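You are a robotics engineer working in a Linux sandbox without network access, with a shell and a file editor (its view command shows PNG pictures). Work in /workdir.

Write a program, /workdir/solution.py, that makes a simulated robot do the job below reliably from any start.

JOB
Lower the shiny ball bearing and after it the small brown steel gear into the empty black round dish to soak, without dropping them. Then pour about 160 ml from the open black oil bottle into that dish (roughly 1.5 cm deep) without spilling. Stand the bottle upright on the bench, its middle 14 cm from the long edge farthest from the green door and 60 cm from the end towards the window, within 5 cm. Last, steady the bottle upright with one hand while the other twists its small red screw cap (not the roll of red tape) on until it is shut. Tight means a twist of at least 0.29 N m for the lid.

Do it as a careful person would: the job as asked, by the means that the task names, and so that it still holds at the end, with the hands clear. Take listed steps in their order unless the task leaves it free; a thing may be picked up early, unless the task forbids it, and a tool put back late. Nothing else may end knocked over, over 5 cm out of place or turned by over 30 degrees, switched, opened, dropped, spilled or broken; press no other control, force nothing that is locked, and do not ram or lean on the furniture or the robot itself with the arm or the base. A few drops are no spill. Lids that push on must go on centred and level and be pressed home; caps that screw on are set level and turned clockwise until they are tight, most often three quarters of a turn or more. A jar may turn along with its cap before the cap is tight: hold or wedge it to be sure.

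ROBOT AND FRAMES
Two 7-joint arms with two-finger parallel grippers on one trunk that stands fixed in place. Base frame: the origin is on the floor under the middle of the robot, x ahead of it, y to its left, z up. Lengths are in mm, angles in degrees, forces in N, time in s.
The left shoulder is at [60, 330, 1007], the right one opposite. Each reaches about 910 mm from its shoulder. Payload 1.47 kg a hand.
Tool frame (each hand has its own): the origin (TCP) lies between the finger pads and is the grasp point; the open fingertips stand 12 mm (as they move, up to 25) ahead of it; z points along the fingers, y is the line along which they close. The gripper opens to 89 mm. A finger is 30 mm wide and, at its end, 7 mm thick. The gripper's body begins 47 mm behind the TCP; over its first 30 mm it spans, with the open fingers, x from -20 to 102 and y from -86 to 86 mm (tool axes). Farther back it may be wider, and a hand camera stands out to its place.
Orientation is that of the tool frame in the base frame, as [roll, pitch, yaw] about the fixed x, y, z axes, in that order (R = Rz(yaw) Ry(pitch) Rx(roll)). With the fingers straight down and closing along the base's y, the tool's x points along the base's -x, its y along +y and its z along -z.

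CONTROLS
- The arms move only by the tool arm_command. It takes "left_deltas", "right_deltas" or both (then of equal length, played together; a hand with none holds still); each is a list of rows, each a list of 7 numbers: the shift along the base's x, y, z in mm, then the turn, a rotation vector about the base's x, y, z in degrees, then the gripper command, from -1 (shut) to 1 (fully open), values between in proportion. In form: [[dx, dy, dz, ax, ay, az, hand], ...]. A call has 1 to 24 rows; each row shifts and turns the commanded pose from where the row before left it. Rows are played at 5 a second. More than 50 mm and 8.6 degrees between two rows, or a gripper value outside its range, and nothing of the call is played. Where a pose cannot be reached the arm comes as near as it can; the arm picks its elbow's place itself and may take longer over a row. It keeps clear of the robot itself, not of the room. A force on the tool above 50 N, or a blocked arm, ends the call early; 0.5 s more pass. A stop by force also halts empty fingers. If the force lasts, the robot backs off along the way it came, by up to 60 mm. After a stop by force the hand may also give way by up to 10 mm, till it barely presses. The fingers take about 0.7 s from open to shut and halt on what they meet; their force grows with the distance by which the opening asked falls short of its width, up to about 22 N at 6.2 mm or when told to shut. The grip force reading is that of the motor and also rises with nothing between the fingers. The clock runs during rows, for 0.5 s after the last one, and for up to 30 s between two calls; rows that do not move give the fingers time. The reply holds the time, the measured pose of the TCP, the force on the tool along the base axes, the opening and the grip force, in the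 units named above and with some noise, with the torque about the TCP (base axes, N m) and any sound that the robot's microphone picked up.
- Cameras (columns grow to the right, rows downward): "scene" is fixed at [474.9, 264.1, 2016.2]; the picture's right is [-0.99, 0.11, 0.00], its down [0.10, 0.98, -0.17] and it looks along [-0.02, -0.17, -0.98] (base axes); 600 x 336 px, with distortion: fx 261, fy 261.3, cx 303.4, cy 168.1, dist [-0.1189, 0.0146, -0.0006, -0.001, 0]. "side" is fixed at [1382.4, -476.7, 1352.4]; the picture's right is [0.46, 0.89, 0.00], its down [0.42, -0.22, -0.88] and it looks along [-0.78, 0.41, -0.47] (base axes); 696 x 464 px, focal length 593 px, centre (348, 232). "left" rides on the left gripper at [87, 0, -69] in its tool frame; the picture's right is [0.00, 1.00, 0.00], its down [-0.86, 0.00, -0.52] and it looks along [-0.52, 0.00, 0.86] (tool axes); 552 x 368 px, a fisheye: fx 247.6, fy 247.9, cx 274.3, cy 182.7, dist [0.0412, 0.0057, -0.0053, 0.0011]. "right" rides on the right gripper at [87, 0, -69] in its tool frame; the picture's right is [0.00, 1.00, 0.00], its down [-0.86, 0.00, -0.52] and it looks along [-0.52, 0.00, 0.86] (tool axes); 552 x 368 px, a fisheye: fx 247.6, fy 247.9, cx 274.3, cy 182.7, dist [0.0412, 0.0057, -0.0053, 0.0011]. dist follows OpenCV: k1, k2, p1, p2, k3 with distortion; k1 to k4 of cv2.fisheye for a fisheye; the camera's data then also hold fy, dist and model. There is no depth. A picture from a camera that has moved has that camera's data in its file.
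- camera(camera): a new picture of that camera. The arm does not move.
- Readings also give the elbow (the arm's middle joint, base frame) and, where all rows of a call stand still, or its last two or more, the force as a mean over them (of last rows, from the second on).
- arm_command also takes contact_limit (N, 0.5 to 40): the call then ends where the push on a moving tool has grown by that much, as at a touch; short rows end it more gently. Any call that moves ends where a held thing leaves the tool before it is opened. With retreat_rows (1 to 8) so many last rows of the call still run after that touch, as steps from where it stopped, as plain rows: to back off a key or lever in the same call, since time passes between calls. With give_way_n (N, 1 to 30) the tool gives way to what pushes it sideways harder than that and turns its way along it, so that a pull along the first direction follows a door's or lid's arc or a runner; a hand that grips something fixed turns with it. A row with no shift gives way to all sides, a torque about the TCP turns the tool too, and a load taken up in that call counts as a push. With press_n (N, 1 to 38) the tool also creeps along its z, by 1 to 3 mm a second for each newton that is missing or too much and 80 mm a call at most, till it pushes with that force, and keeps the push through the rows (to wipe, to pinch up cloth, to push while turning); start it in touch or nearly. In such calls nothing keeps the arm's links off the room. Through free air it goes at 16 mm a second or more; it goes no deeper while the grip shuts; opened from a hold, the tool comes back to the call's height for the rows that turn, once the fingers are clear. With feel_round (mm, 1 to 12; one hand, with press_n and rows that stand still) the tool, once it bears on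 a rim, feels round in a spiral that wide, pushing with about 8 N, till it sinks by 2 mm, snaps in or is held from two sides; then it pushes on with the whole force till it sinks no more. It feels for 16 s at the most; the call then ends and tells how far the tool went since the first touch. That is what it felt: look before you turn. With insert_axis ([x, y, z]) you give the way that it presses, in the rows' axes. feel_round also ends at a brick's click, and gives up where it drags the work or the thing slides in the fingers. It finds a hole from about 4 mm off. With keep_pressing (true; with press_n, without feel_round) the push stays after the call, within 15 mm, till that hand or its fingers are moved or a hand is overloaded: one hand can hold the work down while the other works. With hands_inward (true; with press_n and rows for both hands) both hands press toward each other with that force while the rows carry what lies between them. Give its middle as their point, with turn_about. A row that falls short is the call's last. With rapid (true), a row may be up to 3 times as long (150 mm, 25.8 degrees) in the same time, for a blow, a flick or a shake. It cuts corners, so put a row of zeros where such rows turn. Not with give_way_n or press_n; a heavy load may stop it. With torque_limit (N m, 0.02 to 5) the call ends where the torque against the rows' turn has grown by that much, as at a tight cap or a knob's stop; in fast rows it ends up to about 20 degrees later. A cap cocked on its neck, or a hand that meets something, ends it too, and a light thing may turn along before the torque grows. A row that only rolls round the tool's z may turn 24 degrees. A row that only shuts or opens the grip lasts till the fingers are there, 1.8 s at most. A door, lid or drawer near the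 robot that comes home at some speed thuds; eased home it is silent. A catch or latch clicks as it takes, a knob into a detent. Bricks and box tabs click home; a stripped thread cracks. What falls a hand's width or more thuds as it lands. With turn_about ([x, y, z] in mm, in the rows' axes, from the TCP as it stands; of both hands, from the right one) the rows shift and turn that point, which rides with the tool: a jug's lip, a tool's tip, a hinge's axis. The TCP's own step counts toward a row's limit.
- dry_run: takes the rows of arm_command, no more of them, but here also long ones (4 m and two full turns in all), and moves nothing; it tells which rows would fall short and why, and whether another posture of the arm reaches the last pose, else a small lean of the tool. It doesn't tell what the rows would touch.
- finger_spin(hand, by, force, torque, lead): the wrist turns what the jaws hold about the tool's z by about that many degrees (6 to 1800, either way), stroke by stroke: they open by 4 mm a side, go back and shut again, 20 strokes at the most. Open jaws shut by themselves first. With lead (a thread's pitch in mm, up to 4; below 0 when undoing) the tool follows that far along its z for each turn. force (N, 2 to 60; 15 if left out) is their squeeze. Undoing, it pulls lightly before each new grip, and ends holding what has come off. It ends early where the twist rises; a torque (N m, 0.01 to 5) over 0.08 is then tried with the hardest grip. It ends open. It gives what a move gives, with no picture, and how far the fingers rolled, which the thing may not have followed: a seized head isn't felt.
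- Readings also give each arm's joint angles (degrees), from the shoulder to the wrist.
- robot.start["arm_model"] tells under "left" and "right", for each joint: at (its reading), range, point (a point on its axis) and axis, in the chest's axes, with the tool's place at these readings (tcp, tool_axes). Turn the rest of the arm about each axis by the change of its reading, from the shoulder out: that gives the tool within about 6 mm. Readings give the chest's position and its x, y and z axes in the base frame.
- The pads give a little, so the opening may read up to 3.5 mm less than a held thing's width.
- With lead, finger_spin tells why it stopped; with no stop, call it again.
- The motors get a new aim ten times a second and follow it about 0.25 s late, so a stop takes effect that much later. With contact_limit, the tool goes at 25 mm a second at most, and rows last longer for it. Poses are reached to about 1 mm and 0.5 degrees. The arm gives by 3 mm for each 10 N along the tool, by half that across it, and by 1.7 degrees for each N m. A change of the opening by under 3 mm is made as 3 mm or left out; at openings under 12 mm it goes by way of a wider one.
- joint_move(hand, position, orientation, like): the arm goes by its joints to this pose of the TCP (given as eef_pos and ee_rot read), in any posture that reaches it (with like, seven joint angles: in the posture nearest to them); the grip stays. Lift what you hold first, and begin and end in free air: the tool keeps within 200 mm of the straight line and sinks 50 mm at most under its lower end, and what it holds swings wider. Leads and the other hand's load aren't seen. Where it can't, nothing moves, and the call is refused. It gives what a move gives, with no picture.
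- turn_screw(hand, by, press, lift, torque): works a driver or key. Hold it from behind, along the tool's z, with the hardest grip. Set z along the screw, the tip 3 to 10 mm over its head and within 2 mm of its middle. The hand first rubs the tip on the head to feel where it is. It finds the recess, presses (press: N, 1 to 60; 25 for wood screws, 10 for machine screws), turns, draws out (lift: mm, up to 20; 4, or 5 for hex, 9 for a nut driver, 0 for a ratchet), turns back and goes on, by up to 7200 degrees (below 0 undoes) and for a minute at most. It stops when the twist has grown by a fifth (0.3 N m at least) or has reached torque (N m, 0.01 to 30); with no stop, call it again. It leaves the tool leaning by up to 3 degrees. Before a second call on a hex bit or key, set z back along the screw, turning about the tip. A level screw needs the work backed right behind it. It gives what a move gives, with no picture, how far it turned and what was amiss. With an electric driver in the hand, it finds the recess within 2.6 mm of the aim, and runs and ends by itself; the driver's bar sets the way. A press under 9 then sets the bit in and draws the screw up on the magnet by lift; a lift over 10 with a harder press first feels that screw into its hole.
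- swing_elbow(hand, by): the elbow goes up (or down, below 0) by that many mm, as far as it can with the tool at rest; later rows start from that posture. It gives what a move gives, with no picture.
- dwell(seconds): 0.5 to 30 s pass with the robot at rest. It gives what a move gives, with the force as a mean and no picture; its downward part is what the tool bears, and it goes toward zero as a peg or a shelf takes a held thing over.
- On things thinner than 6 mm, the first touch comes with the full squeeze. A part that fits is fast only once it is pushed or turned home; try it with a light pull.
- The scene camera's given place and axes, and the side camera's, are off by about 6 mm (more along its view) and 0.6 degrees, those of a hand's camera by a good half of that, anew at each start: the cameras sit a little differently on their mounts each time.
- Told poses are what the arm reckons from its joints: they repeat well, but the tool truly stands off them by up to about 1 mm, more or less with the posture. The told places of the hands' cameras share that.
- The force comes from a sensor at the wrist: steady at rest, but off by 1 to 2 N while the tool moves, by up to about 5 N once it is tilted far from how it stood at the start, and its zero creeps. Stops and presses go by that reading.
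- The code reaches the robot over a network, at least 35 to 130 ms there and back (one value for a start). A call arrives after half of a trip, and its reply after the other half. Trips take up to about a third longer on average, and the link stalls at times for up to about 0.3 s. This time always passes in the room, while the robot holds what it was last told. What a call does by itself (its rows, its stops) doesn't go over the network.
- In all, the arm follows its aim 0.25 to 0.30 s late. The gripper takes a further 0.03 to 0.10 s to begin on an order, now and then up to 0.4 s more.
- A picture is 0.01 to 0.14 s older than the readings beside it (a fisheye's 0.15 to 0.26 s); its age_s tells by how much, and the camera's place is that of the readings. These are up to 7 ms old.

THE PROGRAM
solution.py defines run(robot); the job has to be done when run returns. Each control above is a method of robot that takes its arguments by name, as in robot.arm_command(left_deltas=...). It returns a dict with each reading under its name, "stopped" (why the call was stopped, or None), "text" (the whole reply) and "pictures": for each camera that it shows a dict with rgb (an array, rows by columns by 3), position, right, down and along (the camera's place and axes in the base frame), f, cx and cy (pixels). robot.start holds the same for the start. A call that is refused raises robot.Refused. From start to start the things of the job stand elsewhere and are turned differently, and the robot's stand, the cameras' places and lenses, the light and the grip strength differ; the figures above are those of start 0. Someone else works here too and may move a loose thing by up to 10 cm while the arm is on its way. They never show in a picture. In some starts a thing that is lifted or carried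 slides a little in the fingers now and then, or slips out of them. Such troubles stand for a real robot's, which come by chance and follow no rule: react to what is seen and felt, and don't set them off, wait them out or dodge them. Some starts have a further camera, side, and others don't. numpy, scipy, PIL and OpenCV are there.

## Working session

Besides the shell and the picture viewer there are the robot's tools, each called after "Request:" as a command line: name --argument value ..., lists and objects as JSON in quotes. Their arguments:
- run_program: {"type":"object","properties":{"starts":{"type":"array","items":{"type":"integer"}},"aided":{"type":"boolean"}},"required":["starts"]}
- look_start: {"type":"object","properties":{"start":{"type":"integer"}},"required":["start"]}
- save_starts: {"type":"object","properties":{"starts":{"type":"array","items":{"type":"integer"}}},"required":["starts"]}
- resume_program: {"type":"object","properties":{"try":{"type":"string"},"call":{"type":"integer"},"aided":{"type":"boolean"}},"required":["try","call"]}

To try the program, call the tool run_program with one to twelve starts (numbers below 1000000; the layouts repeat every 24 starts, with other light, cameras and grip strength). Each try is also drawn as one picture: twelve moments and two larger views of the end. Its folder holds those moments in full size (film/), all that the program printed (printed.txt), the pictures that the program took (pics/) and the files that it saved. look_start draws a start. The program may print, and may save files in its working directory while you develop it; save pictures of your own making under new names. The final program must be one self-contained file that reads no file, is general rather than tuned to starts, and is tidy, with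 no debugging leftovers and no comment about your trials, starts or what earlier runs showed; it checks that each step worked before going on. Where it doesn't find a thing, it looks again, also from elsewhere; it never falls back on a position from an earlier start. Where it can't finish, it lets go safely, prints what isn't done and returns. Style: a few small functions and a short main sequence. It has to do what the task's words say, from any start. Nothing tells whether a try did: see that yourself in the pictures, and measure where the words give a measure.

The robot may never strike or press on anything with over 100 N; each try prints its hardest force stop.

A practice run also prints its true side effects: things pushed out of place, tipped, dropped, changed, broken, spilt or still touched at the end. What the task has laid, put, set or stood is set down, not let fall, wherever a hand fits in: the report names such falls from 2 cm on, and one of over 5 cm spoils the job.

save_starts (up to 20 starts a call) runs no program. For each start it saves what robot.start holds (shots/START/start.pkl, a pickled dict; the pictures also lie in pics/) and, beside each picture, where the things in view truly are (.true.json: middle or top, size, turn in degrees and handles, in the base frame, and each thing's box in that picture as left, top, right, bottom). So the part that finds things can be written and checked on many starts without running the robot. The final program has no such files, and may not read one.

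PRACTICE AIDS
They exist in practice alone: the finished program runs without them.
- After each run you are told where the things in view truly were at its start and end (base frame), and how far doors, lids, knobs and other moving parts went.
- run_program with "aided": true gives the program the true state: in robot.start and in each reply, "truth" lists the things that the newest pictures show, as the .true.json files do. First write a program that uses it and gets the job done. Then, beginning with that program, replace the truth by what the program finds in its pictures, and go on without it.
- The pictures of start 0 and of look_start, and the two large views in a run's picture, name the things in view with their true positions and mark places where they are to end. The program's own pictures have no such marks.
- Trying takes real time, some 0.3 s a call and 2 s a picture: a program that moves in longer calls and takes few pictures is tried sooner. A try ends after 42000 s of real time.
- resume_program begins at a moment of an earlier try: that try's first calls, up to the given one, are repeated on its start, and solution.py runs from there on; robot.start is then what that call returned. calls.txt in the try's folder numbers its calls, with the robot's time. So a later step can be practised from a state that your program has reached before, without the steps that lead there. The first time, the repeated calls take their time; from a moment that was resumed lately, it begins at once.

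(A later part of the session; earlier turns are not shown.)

```bash
cd /workdir; md5sum solution.py dev/final_candidate.py; ls runs/019_start240004 runs/019_start240004/film; ls runs/019_start240004/pics | grep png | tail -8; python3 - <<'E'
import glob,cv2,numpy as np
ends=[];close=[]
for run in sorted(glob.glob('runs/019_*')):
    f=cv2.imread(run+'/film.png'); e=cv2.resize(f[600:1000,0:640],(480,300),interpolation=cv2.INTER_AREA)
    cv2.putText(e,run[14:],(4,14),0,.55,(255,255,0),2); ends.append(e)
    p=sorted(glob.glob(run+'/pics/*_left.png'))[-1]; im=cv2.imread(p); im=np.uint8(255*(im/255.)**0.6)[100:300,130:400]
    im=cv2.resize(im,(378,280),interpolation=cv2.INTER_CUBIC); cv2.putText(im,run[14:],(4,14),0,.55,(255,255,0),2); close.append(im)
g=lambda a,n:np.vstack([np.hstack(a[i:i+n]) for i in range(0,len(a),n)])
cv2.imwrite('v_ends.png',g(ends,3)); cv2.imwrite('v_close.png',g(close,4))
E
```

```text
6ef9b65d16bbf803b6d189a2afa1b916  solution.py
6ef9b65d16bbf803b6d189a2afa1b916  dev/final_candidate.py
runs/019_start240004:
calls.txt
film
film.png
pics
printed.txt
solution.py

runs/019_start240004/film:
00_0s.png
01_24s.png
02_67s.png
03_94s.png
04_139s.png
05_174s.png
06_246s.png
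07_307s.png
08_423s.png
09_521s.png
10_676s.png
11_718s.png
340_left.png
484_left.png
495_left.png
502_left.png
504_left.png
511_right.png
519_right.png
522_right.png
```

View /workdir/v_ends.png

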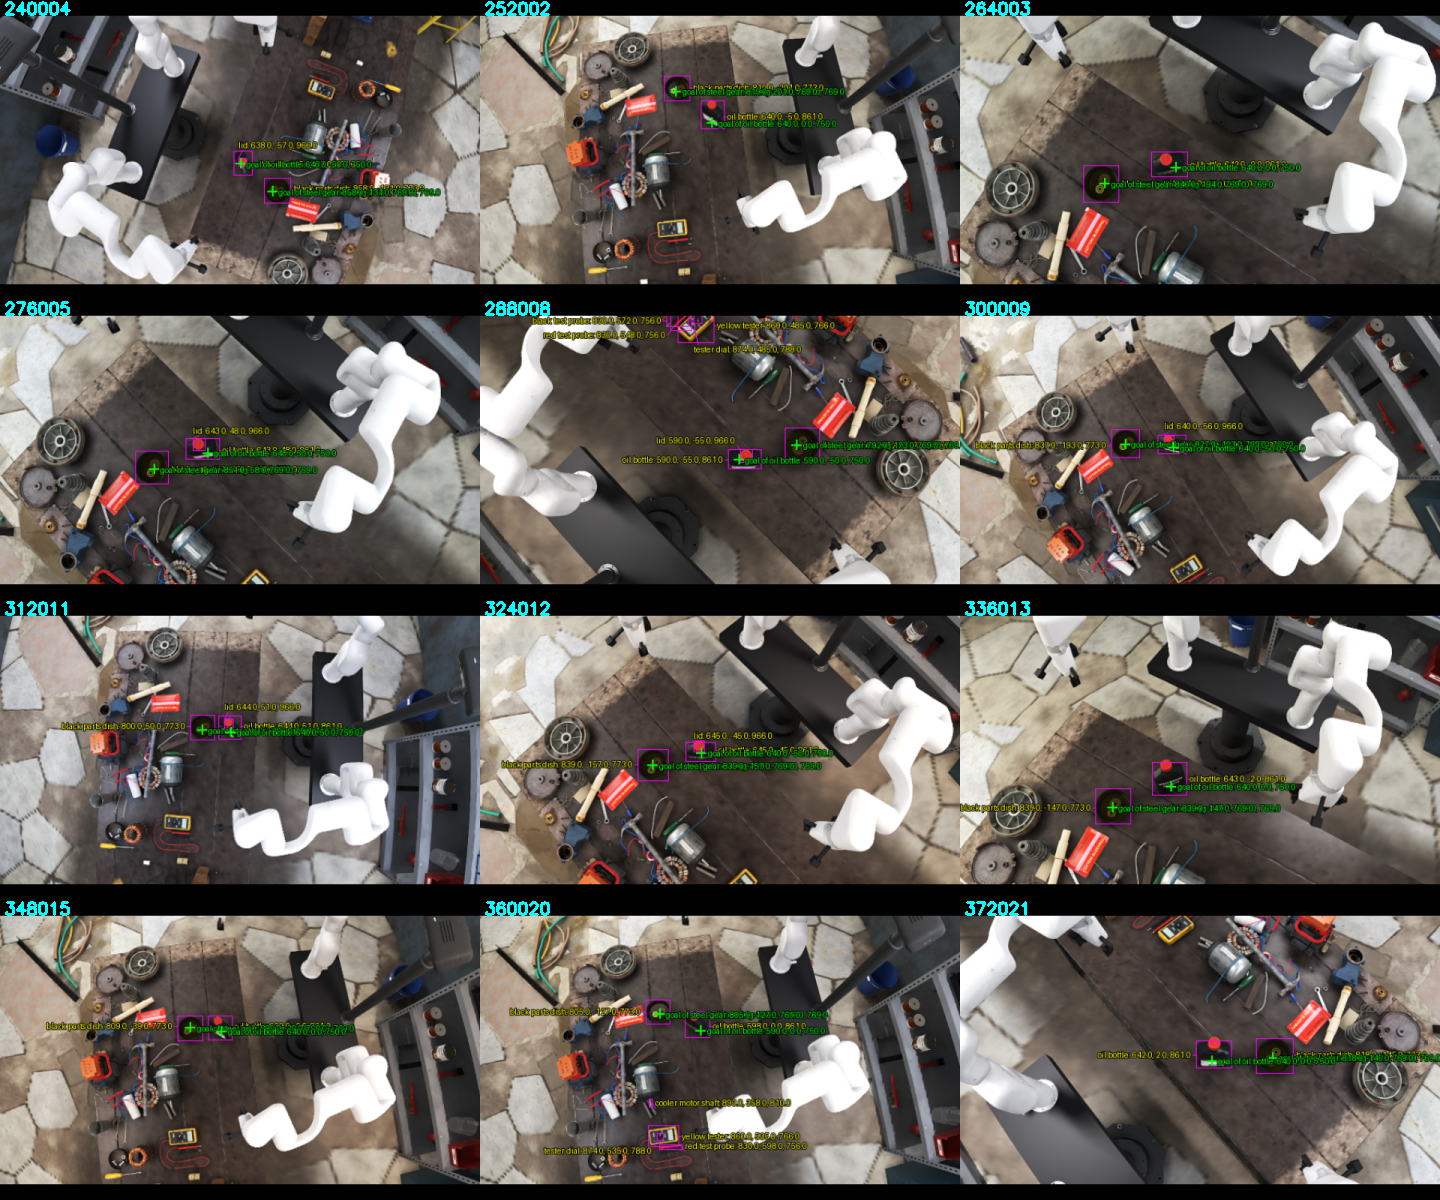

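View /workdir/v_close.png

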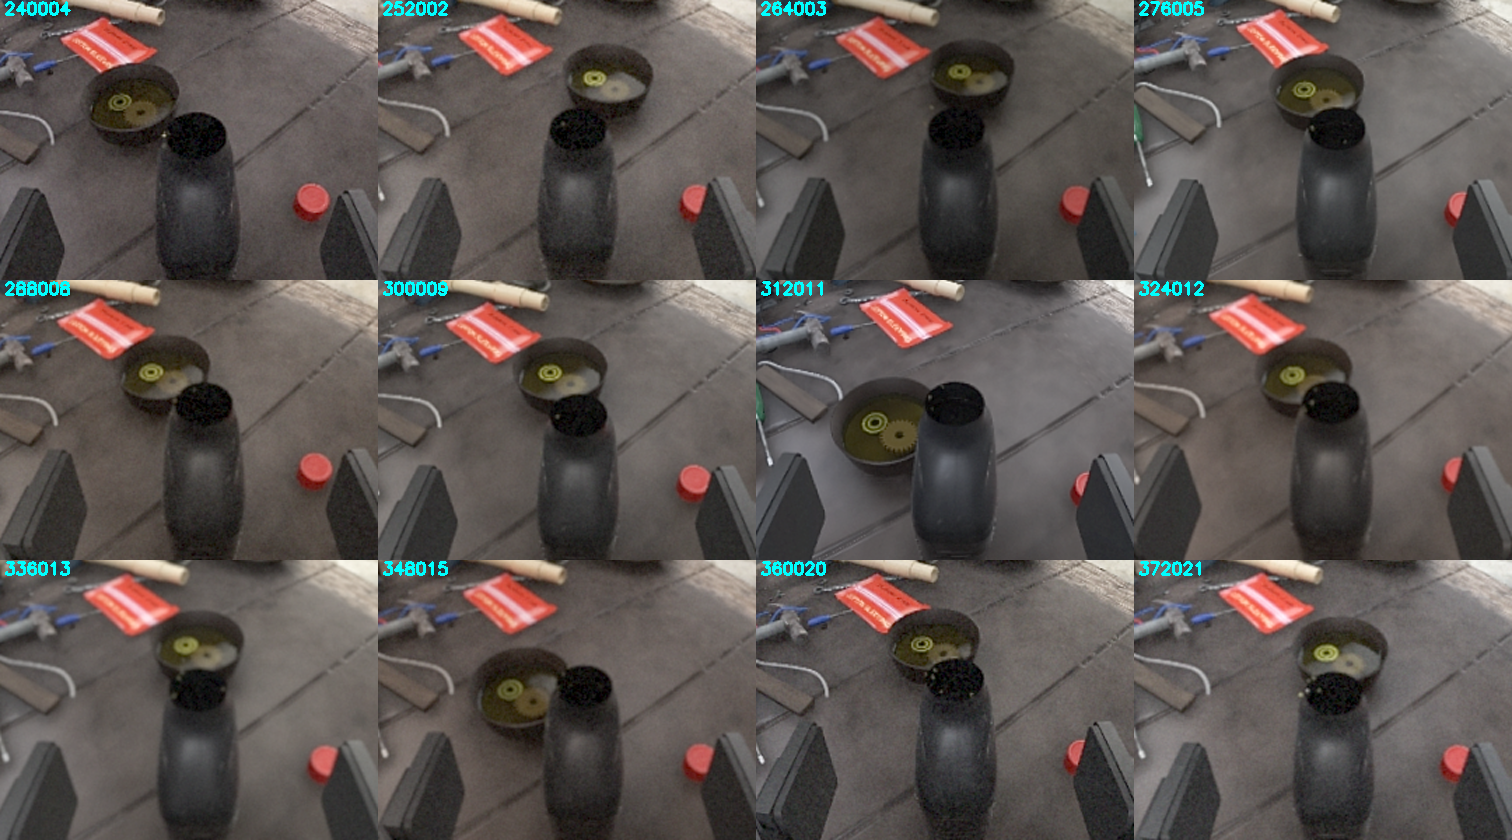

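```bash
cd /workdir; python3 - <<'E'
import glob,cv2
f=sorted(glob.glob('runs/019_start360020/film/*.png'))[-1]; im=cv2.imread(f); print(f,im.shape)
cv2.imwrite('v_last.png',cv2.resize(im,None,fx=1.6,fy=1.6,interpolation=cv2.INTER_CUBIC))
E
cat runs/019_*/printed.txt | sort | uniq -c; cmp solution.py runs/019_start360020/solution.py && echo same; grep -nE "#|\"\"\"" solution.py | grep -iE "trial|run |start [0-9]|earlier|test|debug"; tail -26 solution.py
```

```text
runs/019_start360020/film/11_671s.png (400, 640, 3)
      1 Poured about 149 ml.
      1 Poured about 150 ml.
      1 Poured about 151 ml.
      3 Poured about 152 ml.
      1 Poured about 155 ml.
      2 Poured about 156 ml.
      1 Poured about 158 ml.
      1 Poured about 162 ml.
      1 Poured about 167 ml.
same
27:# The weight that the bottle is left with when it has run out at a tilt.
832:    """Lets the bottle run out into the dish at a tilt, and stands it back."""
    hand.park()


# ---------------------------------------------------------------- the job

def run(robot):
    bench = Bench(robot)
    steps = {"finding the things": lambda: bench.survey(*bench.low_things),
             "lowering the bearing": lambda: lower_part(bench, bench.bearing),
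             "lowering the gear": lambda: lower_part(bench, bench.gear),
             "pouring the oil": lambda: pour_oil(bench),
             "standing the bottle in its place": lambda: stand_bottle(bench),
             "capping the bottle": lambda: cap_bottle(bench)}
    for index, step in enumerate(steps.values()):
        try:
            step()
        except (Trouble, robot.Refused) as trouble:
            print(f"Not done: {', '.join(list(steps)[index:])} ({trouble}).")
            break
    for hand in (bench.right, bench.left):
        try:
            if hand.opening == 0:
                hand.put_back()
            hand.park()
        except (Trouble, robot.Refused) as trouble:
            print(f"Not done: clearing the {hand.name} hand away ({trouble}).")
```

View /workdir/v_last.png

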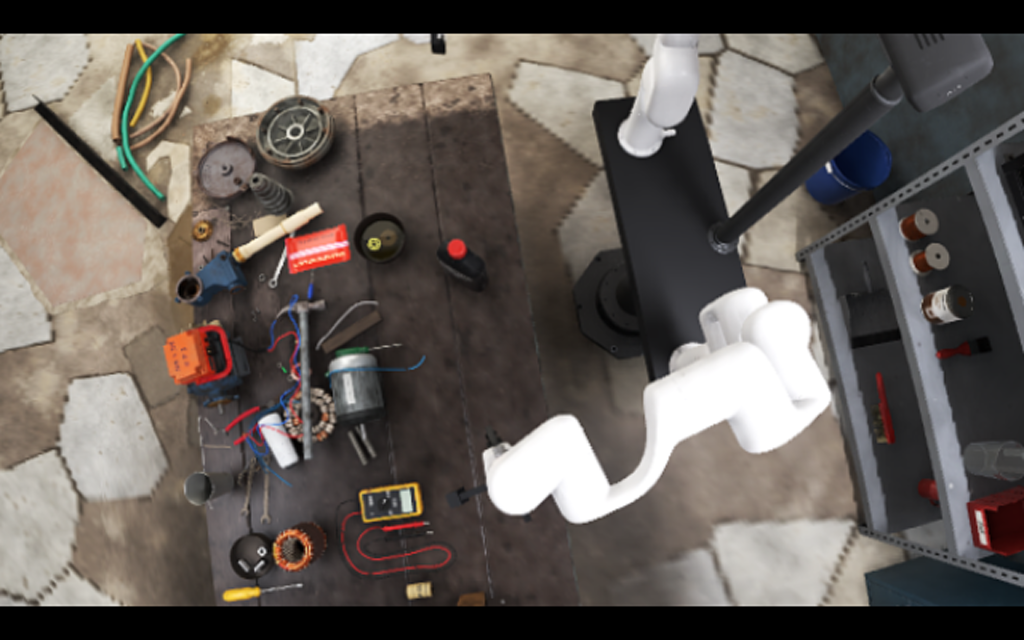

